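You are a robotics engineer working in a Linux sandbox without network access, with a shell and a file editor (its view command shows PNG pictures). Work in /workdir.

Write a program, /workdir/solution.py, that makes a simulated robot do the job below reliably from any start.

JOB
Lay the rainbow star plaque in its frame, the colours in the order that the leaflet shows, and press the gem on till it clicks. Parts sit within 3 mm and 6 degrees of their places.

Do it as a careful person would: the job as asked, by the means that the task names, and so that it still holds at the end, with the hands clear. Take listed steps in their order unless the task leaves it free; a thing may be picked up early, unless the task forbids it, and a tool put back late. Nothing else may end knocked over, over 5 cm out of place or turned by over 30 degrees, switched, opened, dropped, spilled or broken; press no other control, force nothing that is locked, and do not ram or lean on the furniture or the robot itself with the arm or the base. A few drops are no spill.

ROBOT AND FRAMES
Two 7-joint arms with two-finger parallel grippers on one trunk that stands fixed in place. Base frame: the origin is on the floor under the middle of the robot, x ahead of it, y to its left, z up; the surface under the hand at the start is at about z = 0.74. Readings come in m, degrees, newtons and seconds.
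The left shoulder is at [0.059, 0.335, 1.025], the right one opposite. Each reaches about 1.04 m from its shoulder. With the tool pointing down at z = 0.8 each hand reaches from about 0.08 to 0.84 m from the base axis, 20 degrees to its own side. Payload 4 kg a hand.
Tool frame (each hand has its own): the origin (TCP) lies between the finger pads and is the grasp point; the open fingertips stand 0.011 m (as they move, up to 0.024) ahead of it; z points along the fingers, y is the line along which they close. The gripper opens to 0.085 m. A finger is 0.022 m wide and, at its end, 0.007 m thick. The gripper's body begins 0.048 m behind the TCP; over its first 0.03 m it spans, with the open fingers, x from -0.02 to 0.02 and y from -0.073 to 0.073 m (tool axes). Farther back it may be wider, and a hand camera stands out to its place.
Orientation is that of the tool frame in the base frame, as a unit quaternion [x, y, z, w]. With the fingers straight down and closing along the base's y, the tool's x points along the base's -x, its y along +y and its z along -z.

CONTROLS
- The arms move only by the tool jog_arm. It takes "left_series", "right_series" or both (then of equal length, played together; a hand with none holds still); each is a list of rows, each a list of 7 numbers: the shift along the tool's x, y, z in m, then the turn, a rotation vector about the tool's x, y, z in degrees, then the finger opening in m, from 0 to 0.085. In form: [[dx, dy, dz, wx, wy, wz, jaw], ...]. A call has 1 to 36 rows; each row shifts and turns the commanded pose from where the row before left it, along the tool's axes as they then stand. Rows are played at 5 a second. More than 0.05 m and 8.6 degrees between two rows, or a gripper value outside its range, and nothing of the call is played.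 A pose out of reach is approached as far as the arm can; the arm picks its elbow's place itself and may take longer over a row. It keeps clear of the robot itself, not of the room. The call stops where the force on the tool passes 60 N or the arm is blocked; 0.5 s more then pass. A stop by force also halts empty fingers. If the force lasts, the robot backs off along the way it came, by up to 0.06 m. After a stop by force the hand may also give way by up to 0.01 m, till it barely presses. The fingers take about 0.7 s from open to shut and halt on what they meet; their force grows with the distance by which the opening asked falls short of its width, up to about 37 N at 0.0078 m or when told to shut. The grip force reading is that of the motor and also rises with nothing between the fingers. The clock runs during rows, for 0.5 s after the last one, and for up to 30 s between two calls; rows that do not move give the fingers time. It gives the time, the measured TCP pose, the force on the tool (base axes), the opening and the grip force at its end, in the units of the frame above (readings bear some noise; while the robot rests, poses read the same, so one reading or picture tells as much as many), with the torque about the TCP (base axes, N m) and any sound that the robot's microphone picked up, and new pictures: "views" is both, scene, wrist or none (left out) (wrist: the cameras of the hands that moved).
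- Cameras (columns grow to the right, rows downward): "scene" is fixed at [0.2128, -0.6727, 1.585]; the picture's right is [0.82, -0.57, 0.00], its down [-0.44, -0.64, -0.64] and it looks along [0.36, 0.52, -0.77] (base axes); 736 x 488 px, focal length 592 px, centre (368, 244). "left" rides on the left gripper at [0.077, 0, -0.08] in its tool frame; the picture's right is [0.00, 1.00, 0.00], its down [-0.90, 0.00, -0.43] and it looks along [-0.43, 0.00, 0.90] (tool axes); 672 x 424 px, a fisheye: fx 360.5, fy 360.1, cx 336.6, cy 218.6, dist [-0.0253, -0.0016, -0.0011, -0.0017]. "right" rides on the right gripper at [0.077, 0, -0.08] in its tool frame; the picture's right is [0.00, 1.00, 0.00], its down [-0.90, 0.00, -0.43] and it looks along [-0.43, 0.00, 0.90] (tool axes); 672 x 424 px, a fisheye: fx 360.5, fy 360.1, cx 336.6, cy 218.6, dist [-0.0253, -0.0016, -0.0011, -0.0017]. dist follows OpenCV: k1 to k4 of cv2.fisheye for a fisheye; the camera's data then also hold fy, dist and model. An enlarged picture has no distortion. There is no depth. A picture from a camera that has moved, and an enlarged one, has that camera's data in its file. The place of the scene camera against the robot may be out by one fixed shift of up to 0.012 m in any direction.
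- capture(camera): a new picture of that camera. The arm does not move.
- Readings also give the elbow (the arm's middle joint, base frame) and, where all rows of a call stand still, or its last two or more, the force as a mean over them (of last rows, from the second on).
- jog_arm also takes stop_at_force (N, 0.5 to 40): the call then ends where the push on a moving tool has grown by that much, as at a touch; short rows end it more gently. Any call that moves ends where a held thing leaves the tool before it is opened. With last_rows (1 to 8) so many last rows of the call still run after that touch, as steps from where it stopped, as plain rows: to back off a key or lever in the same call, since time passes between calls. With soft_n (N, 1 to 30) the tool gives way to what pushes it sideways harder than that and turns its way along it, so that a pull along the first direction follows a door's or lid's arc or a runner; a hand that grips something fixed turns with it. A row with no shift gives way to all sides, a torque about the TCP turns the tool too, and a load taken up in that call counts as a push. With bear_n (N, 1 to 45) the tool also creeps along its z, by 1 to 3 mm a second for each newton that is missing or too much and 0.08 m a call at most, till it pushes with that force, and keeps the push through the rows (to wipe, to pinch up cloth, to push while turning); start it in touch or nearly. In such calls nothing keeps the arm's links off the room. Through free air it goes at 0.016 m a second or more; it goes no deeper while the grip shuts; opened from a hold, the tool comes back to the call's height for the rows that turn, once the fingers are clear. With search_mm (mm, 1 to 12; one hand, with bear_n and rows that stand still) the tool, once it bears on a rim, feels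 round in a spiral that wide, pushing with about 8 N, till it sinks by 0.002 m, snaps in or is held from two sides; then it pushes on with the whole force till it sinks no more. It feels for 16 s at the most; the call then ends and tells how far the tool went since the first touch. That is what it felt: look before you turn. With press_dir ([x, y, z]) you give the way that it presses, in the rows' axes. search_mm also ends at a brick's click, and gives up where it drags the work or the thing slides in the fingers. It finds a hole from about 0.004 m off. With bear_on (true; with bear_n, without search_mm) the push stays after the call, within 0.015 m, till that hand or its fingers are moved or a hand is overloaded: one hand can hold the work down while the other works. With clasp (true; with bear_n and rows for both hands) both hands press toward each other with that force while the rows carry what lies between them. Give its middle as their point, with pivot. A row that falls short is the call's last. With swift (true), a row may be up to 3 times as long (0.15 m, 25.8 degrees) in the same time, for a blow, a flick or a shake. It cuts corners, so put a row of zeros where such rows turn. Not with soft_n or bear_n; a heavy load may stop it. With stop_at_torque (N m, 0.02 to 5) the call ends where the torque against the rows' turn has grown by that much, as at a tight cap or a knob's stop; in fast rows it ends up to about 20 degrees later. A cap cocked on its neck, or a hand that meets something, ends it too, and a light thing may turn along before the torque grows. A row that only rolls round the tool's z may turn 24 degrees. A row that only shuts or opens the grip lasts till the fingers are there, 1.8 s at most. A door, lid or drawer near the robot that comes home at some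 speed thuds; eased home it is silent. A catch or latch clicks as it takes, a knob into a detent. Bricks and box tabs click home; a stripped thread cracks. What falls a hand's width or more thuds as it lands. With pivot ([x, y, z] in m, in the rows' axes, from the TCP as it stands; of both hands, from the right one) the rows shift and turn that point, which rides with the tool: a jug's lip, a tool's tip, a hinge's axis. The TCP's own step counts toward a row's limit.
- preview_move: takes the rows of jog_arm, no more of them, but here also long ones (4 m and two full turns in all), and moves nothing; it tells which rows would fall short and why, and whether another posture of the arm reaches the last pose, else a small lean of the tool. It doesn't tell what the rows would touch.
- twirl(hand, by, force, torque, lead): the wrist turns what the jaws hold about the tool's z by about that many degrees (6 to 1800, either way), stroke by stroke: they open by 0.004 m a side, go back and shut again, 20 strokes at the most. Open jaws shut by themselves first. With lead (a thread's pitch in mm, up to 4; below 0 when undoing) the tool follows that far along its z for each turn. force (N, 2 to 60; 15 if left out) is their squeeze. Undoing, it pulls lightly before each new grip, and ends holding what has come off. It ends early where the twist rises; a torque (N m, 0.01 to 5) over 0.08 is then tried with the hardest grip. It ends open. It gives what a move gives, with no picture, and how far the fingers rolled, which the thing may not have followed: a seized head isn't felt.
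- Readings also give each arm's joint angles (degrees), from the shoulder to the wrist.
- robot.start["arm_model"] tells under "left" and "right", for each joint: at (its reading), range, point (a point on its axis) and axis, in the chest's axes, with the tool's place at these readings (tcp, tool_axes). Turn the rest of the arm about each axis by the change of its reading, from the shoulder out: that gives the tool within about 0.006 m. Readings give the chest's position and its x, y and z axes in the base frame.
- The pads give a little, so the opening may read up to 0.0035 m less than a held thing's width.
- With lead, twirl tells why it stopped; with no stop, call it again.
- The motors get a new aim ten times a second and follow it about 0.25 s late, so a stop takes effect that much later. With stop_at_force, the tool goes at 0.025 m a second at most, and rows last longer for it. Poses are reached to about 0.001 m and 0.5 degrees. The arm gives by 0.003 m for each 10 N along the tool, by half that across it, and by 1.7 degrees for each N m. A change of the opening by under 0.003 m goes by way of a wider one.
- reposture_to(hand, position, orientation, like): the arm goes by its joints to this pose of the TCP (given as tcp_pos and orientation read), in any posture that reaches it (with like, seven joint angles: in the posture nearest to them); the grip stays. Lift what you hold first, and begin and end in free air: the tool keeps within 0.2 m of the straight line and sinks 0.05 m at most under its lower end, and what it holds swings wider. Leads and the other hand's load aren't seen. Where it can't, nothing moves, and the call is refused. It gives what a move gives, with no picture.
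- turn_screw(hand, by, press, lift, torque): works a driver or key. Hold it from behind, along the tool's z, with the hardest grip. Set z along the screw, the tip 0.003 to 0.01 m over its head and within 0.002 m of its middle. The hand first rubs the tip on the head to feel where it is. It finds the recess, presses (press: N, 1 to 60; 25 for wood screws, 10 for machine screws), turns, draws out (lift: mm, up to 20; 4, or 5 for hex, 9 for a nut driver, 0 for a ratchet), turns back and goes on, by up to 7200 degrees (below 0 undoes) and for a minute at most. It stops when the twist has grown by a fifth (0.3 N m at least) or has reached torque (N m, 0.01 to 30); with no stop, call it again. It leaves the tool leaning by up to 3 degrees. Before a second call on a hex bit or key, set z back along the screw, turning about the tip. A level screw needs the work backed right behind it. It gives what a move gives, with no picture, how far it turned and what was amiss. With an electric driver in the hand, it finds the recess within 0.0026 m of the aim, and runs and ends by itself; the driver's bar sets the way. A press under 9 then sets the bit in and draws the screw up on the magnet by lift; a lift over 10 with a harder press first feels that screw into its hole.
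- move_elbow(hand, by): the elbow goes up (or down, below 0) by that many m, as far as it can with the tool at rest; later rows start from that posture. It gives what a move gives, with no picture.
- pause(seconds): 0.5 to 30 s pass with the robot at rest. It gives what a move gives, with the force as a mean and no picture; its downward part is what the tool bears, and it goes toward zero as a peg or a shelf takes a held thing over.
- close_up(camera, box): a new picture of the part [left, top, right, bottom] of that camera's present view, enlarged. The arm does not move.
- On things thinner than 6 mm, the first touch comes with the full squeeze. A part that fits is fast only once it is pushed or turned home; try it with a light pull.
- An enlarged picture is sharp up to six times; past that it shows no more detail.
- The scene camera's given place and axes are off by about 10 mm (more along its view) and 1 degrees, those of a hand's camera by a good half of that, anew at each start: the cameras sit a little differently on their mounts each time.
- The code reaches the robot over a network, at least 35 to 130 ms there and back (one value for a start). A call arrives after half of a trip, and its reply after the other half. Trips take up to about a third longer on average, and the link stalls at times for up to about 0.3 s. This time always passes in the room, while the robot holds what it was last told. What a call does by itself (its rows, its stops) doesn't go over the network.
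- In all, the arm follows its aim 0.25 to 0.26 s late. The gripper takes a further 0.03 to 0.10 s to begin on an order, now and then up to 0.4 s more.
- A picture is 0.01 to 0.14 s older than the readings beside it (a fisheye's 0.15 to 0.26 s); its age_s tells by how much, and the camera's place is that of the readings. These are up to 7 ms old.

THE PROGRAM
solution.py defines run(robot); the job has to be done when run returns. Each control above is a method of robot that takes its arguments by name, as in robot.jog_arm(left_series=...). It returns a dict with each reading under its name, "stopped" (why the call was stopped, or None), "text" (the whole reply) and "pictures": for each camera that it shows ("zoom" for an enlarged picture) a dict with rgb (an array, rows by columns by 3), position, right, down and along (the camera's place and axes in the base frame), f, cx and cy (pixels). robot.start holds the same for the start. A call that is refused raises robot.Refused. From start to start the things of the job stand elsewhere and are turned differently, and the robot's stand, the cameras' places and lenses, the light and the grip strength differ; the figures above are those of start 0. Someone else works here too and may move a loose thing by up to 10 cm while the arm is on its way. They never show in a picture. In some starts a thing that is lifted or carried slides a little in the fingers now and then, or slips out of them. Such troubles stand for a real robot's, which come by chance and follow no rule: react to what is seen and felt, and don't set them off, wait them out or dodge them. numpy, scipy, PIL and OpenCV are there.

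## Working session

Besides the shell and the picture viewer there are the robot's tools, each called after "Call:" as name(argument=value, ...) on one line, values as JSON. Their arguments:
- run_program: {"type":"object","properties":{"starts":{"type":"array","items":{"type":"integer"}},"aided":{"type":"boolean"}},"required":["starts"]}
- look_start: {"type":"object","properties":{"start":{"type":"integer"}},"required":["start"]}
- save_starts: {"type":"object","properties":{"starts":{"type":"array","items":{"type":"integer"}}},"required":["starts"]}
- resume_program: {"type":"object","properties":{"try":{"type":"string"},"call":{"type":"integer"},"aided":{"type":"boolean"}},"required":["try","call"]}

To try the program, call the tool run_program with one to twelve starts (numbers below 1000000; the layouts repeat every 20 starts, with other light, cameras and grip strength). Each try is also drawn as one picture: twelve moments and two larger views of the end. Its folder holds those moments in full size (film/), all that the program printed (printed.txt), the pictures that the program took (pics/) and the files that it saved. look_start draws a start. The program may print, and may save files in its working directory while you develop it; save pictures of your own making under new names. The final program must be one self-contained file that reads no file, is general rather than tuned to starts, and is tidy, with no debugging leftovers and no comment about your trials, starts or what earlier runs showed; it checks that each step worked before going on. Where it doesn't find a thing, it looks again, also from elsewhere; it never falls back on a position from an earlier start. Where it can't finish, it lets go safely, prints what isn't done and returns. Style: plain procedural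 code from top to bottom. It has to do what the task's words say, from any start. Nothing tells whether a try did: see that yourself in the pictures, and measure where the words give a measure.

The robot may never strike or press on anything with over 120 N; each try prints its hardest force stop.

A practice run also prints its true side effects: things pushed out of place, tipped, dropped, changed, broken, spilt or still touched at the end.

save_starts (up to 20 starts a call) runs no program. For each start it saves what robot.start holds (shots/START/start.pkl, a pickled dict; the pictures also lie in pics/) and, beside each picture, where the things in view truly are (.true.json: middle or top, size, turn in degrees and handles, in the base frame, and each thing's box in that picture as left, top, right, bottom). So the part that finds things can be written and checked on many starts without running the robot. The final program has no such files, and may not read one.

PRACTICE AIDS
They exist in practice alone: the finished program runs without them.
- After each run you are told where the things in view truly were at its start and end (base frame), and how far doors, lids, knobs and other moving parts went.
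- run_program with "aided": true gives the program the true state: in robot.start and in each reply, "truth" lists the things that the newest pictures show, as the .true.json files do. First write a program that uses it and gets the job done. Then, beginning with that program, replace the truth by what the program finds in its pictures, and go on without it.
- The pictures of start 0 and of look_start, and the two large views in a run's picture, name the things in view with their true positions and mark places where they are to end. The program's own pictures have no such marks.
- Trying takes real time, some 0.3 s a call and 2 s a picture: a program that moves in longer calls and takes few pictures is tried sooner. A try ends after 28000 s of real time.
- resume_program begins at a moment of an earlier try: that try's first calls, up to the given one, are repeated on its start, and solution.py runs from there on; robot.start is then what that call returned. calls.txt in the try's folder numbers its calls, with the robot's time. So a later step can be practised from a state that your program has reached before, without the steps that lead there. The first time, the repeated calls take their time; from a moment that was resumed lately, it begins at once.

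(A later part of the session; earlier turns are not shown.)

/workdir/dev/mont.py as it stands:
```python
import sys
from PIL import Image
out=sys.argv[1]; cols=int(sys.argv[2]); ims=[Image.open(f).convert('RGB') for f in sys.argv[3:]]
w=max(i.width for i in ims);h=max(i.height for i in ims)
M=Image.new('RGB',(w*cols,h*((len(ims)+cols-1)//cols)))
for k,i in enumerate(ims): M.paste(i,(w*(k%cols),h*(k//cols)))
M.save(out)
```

View /workdir/pics/m.png

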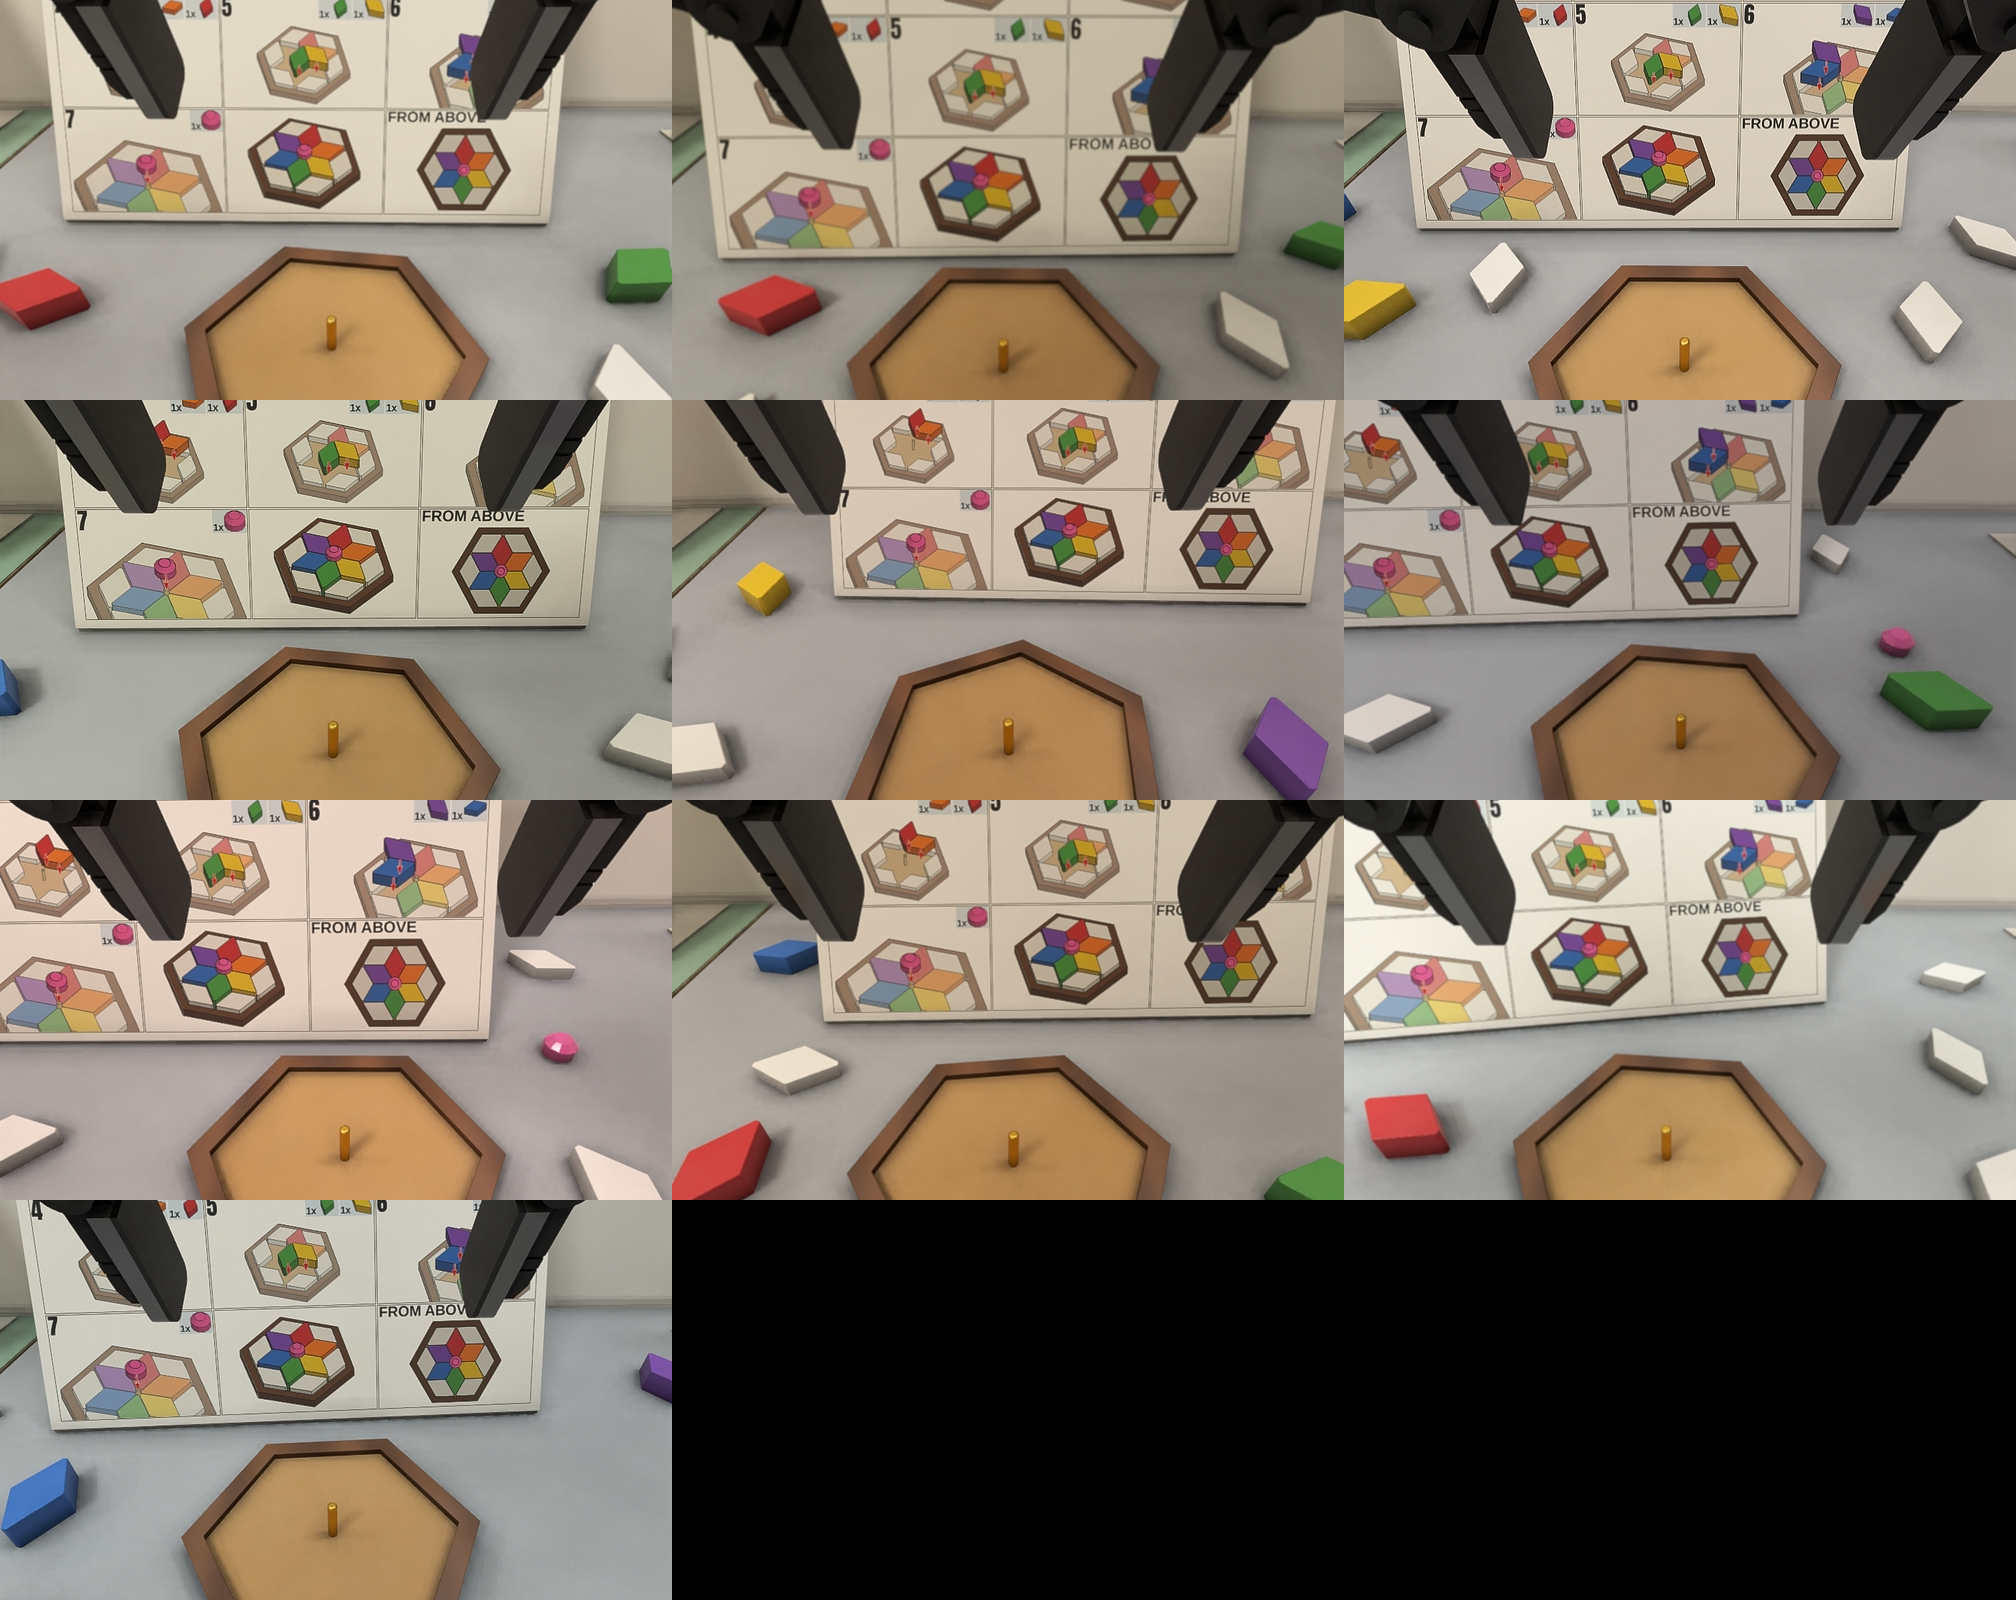

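View /workdir/pics/m2.png

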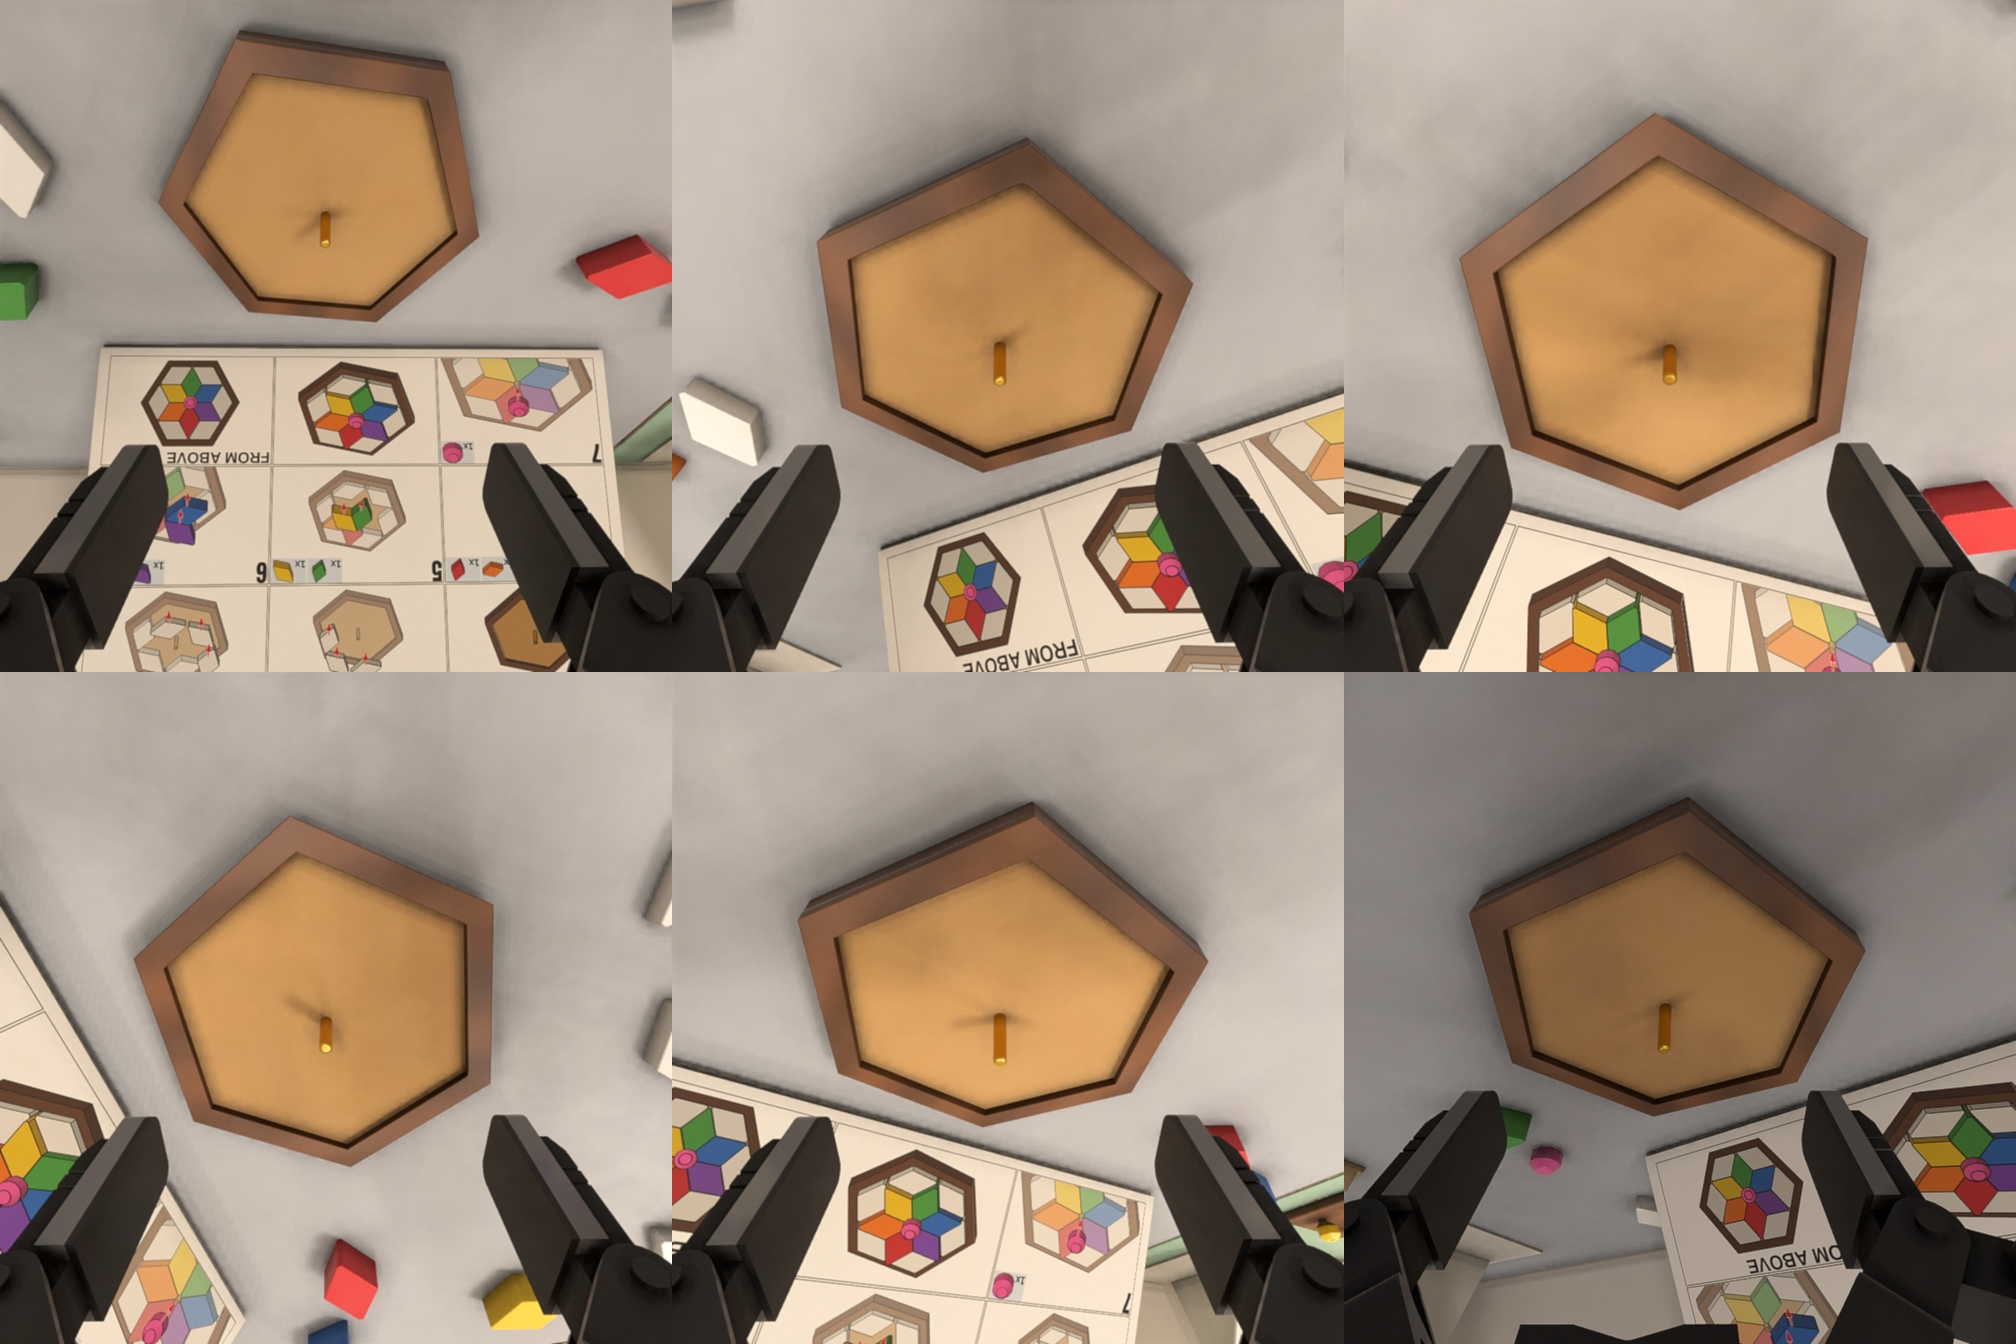

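```bash
cd /workdir; cat runs/007_start27/printed.txt | cut -c1-150; python3 - <<'E'
import pickle,numpy as np
D,T=pickle.load(open(f'runs/007_start27/data.pkl','rb'))
for n,(h,r,p) in D.items(): print(n,r[h+'_tcp_pos'],r[h+'_joint angles'],r[h+'_elbow'],[ (k,v) for k,v in r.items() if 'allow' in k or 'short' in k])
print(D['right2'][1]['text'])
s=pickle.load(open('shots/7/start.pkl','rb'))
print(s['arm_model'])
E
ls runs/005_start0; cd runs/005_start0; python3 ../../dev/mont.py ../../pics/m.png 3 w1.png w2.png w3.png w4.png w5.png w9.png
```

```text
 left [0.4517 0.2802 1.1191] err [ 1.7  0.2 -0.9] [-0.12 -0.22 -0.23] None F [-0.4, 0.1, 0.2] 0.085 0.1 t 2.4
 right [ 0.4477 -0.2783  1.1206] err [-2.3  1.7  0.6] [ 0.11 -0.22 -0.12] None F [-0.1, 0.1, -0.5] 0.0852 0.0 t 4.4
 left [0.5799 0.2202 1.0972] err [-0.1  0.2 -2.8] [0.   0.19 0.  ] None F [0.5, 0.0, 0.5] 0.0 25.0 t 6.6
 left [0.3782 0.4183 1.0518] err [-1.8 -1.7  1.8] [ 0.36 -0.07 -0.07] None F [0.0, 0.4, 0.4] 0.0853 0.1 t 9.6
 right [ 0.5825 -0.2182  1.0975] err [ 2.5  1.8 -2.5] [-0.11  0.19 -0.12] None F [-0.7, 1.1, -0.2] 0.0 24.8 t 11.6
 right [ 0.3814 -0.4222  1.0506] err [ 1.4 -2.2  0.6] [0.13 0.1  0.41] None F [-0.1, 0.8, 0.2] 0.0852 0.1 t 14.3
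 left [ 0.6299 -0.1258  0.9313] err [2.85 4.2  0.73] [-0.05  0.04  0.22] None F [-0.1, -0.2, -0.4] 0.0853 0.0 t 18.7
 left [ 0.6344 -0.1155  0.8616] err [-1.77 -1.57  0.95] [-0.16 -0.06 -0.26] None F [0.4, 0.0, 0.4] 0.0853 0.0 t 21.0
 left [ 0.6488 -0.1256  0.8544] err [-10.78   6.01   7.83] [ -0.6   -4.55 -20.91] None F [-0.8, -0.2, 0.5] 0.0853 0.2 t 22.8
 left [ 0.6483 -0.1258  0.8541] err [-12.26  17.05 -10.53] [  1.66  -4.56 -68.07] None F [-0.4, -0.5, 0.4] 0.0853 0.1 t 24.0
 left [ 0.6264 -0.1514  0.8471] err [-0.48  0.03  0.65] [-0.42 -0.01 -0.3 ] None F [0.4, -0.4, 0.1] 0.0853 0.0 t 26.2
 left [0.3795 0.4179 1.0543] err [-0.5 -2.1  4.3] [0.34 0.04 0.17] None F [0.3, 0.5, 0.5] 0.0853 0.0 t 31.0
 right [ 0.6271 -0.1334  0.9337] err [ 0.05 -3.4   3.13] [-0.11  0.04 -0.02] None F [0.7, 0.3, 0.4] 0.0852 0.1 t 34.4
 right [ 0.6352 -0.1458  0.8589] err [-0.97  0.27 -1.75] [-0.02 -0.09 -0.23] None F [0.0, 0.3, -0.1] 0.0852 0.0 t 36.7
 right [ 0.6566 -0.1306  0.8479] err [-2.98 -2.21  1.33] [-0.03 -1.51  6.79] None F [-0.1, 0.3, 0.8] 0.0852 0.2 t 39.3
 right [ 0.6567 -0.1309  0.8483] err [ -3.86 -13.75 -16.33] [-0.74 -1.56 61.78] None F [0.7, -0.2, 0.3] 0.0852 0.1 t 40.2
 right [ 0.6546 -0.1291  0.8476] err [ 27.72 -20.53   1.15] [ 7.14 16.34 16.65] None F [0.5, -0.6, -0.4] 0.0852 0.1 t 41.1
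 right [ 0.3803 -0.4191  1.05  ] err [0.3 0.9 0. ] [-0.33  0.16 -0.17] None F [0.3, 0.0, 0.6] 0.0852 0.1 t 44.7
leftA [0.4516, 0.2803, 1.119] [-19.5, 17.3, -37.3, 76.2, 9.3, 93.4, 163.5] [0.172, 0.3775, 1.4276] [("right joints allow a turn about the tool's z of", [40.0, -360.0])]
rightA [0.4477, -0.2783, 1.1206] [53.0, 21.0, 69.0, 79.1, -18.7, 96.6, -166.4] [0.1605, -0.2093, 1.4156] [("right joints allow a turn about the tool's z of", [40.0, -360.0])]
leftB [0.5799, 0.2202, 1.0972] [-5.6, 31.0, -35.3, 60.7, 19.3, 88.7, 155.3] [0.2716, 0.3584, 1.3868] [("left joints allow a turn about the tool's z of", [30.0, -360.0])]
rightB [0.5825, -0.2182, 1.0975] [42.5, 35.4, 62.7, 62.4, -32.1, 93.5, -170.1] [0.2483, -0.1661, 1.3605] [("right joints allow a turn about the tool's z of", [10.0, -360.0])]
left0 [0.6299, -0.1258, 0.9313] [33.9, 55.1, -32.9, 51.7, 50.1, 67.8, 113.5] [0.3474, 0.1425, 1.2678] [("left joints allow a turn about the tool's z of", [60.0, -330.0])]
left1 [0.6344, -0.1155, 0.8616] [26.4, 66.1, -44.2, 40.5, 44.0, 74.0, 155.9] [0.4087, 0.1647, 1.1982] [("left joints allow a turn about the tool's z of", [20.0, -350.0])]
left2 [0.6488, -0.1256, 0.8544] [37.4, 78.5, -39.0, 3.9, 40.3, 94.2, 141.2] [0.3906, 0.0869, 1.1117] [("left joints allow a turn about the tool's z of", [30.0, -310.0])]
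left3 [0.6483, -0.1258, 0.8541] [38.3, 79.4, -38.4, 1.2, 40.1, 95.6, 134.3] [0.3874, 0.0804, 1.1064] [("left joints allow a turn about the tool's z of", [40.0, -310.0])]
left4 [0.6264, -0.1514, 0.8471] [43.9, 73.4, -28.5, 21.3, 46.9, 85.5, 95.1] [0.3564, 0.0589, 1.1496] [("left joints allow a turn about the tool's z of", [80.0, -270.0])]
right0 [0.6271, -0.1334, 0.9337] [61.2, 43.0, 63.7, 93.9, -47.5, 45.0, -164.8] [0.2061, -0.0783, 1.3284] [("right joints allow a turn about the tool's z of", [20.0, -360.0])]
right1 [0.6352, -0.1458, 0.8589] [41.3, 49.3, 47.0, 81.1, -45.1, 58.3, -135.5] [0.3073, -0.1229, 1.2963] [("right joints allow a turn about the tool's z of", [50.0, -360.0])]
right2 [0.6566, -0.1306, 0.8479] [46.4, 80.0, 99.8, 62.8, -85.9, 101.8, -175.5] [0.3587, -0.0384, 1.0913] [("right joints allow a turn about the tool's z of", [0.0, -350.0])]
right3 [0.6567, -0.1309, 0.8483] [46.4, 79.9, 99.7, 62.9, -85.9, 101.8, -175.5] [0.3587, -0.0384, 1.0913] [("right joints allow a turn about the tool's z of", [0.0, -350.0])]
right4 [0.6546, -0.1291, 0.8476] [47.4, 80.0, 99.9, 64.5, -85.9, 101.0, -174.9] [0.3517, -0.032, 1.0922] [("right joints allow a turn about the tool's z of", [0.0, -350.0])]
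t: 39.3
left_tcp_pos: [0.3792, 0.418, 1.0542]
left_orientation: [-0.132, 0.991, 0.003, 0.0]
left_force: [-0.1, 0.0, 0.0]
left_moment: [0.0, 0.0, 0.01]
left_gripper_width: 0.0853
left_gripper_force: 0.0
left_joint angles: [-60.5, 7.5, -50.6, 99.9, 6.3, 75.4, 173.3]
left_elbow: [0.0765, 0.3778, 1.4434]
right_tcp_pos: [0.6566, -0.1306, 0.8479]
right_orientation: [0.115, 0.993, 0.002, 0.013]
right_force: [-0.1, 0.3, 0.8]
right_moment: [-0.02, -0.03, 0.0]
right_gripper_width: 0.0852
right_gripper_force: 0.2
right_joint angles: [46.4, 80.0, 99.8, 62.8, -85.9, 101.8, -175.5]
right_elbow: [0.3587, -0.0384, 1.0913]
right hand out of reach, approached as far as the arm can: row 7 (row 7: joint 7 at its end (1 is at the shoulder); short by 0.005 m and 7.0 degrees)
right joints allow a turn about the tool's z of: [0.0, -350.0]
chest position: [0.0001, 0.0, 1.0247]
chest axes: [[1.0, 0.0001, 0.0], [-0.0001, 1.0, 0.0], [0.0, 0.0, 1.0]]
{'left': {'at': [13.09, 19.21, -22.42, 80.09, 7.28, 82.12, 144.6], 'range': [[-175.0, 175.0], [-126.0, 126.0], [-175.0, 175.0], [2.0, 145.0], [-175.0, 175.0], [-117.0, 117.0], [-175.0, 175.0]], 'point': [[0.06, 0.33, -0.1284], [0.0612, 0.3352, 0.0], [0.1301, 0.3258, 0.1987], [0.194, 0.3049, 0.3981], [0.3587, 0.1801, 0.3703], [0.4442, 0.1192, 0.3558], [0.4441, 0.119, 0.1884]], 'axis': [[0.0, 0.0, -1.0], [0.2266, 0.974, 0.0], [0.3205, -0.0746, 0.9443], [0.5602, 0.8188, -0.1255], [0.8076, -0.5735, -0.1371], [0.579, 0.8153, 0.0], [0.0, -0.0001, -1.0]], 'slides': [False, False, False, False, False, False, False], 'tcp': [0.4441, 0.119, 0.0463], 'tool_axes': [[-1.0, -0.0003, 0.0], [-0.0003, 1.0, -0.0001], [0.0, -0.0001, -1.0]]}, 'right': {'at': [-39.03, 39.14, -69.63, 81.58, 36.53, 83.97, 150.23], 'range': [[-175.0, 175.0], [-126.0, 126.0], [-175.0, 175.0], [2.0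, 145.0], [-175.0, 175.0], [-117.0, 117.0], [-175.0, 175.0]], 'point': [[0.06, -0.33, -0.1284], [0.0566, -0.3342, 0.0], [0.1558, -0.4227, 0.1632], [0.2567, -0.5017, 0.3301], [0.4344, -0.3941, 0.3123], [0.5258, -0.3416, 0.3013], [0.526, -0.3414, 0.1339]], 'axis': [[0.0, 0.0, 1.0], [0.6297, 0.7768, 0.0], [-0.4903, 0.3975, -0.7756], [-0.3457, 0.7283, 0.5917], [-0.8633, -0.494, 0.1037], [-0.4967, 0.8679, -0.0005], [-0.0015, -0.0003, 1.0]], 'slides': [False, False, False, False, False, False, False], 'tcp': [0.5262, -0.3414, -0.0082], 'tool_axes': [[-1.0, -0.0002, -0.0015], [-0.0002, 1.0, 0.0003], [0.0015, 0.0003, -1.0]]}}
calls.txt
data.pkl
film
film.png
pics
printed.txt
solution.py
w0.png
w1.png
w2.png
w3.png
w4.png
w5.png
w6.png
w7.png
w8.png
w9.png
```

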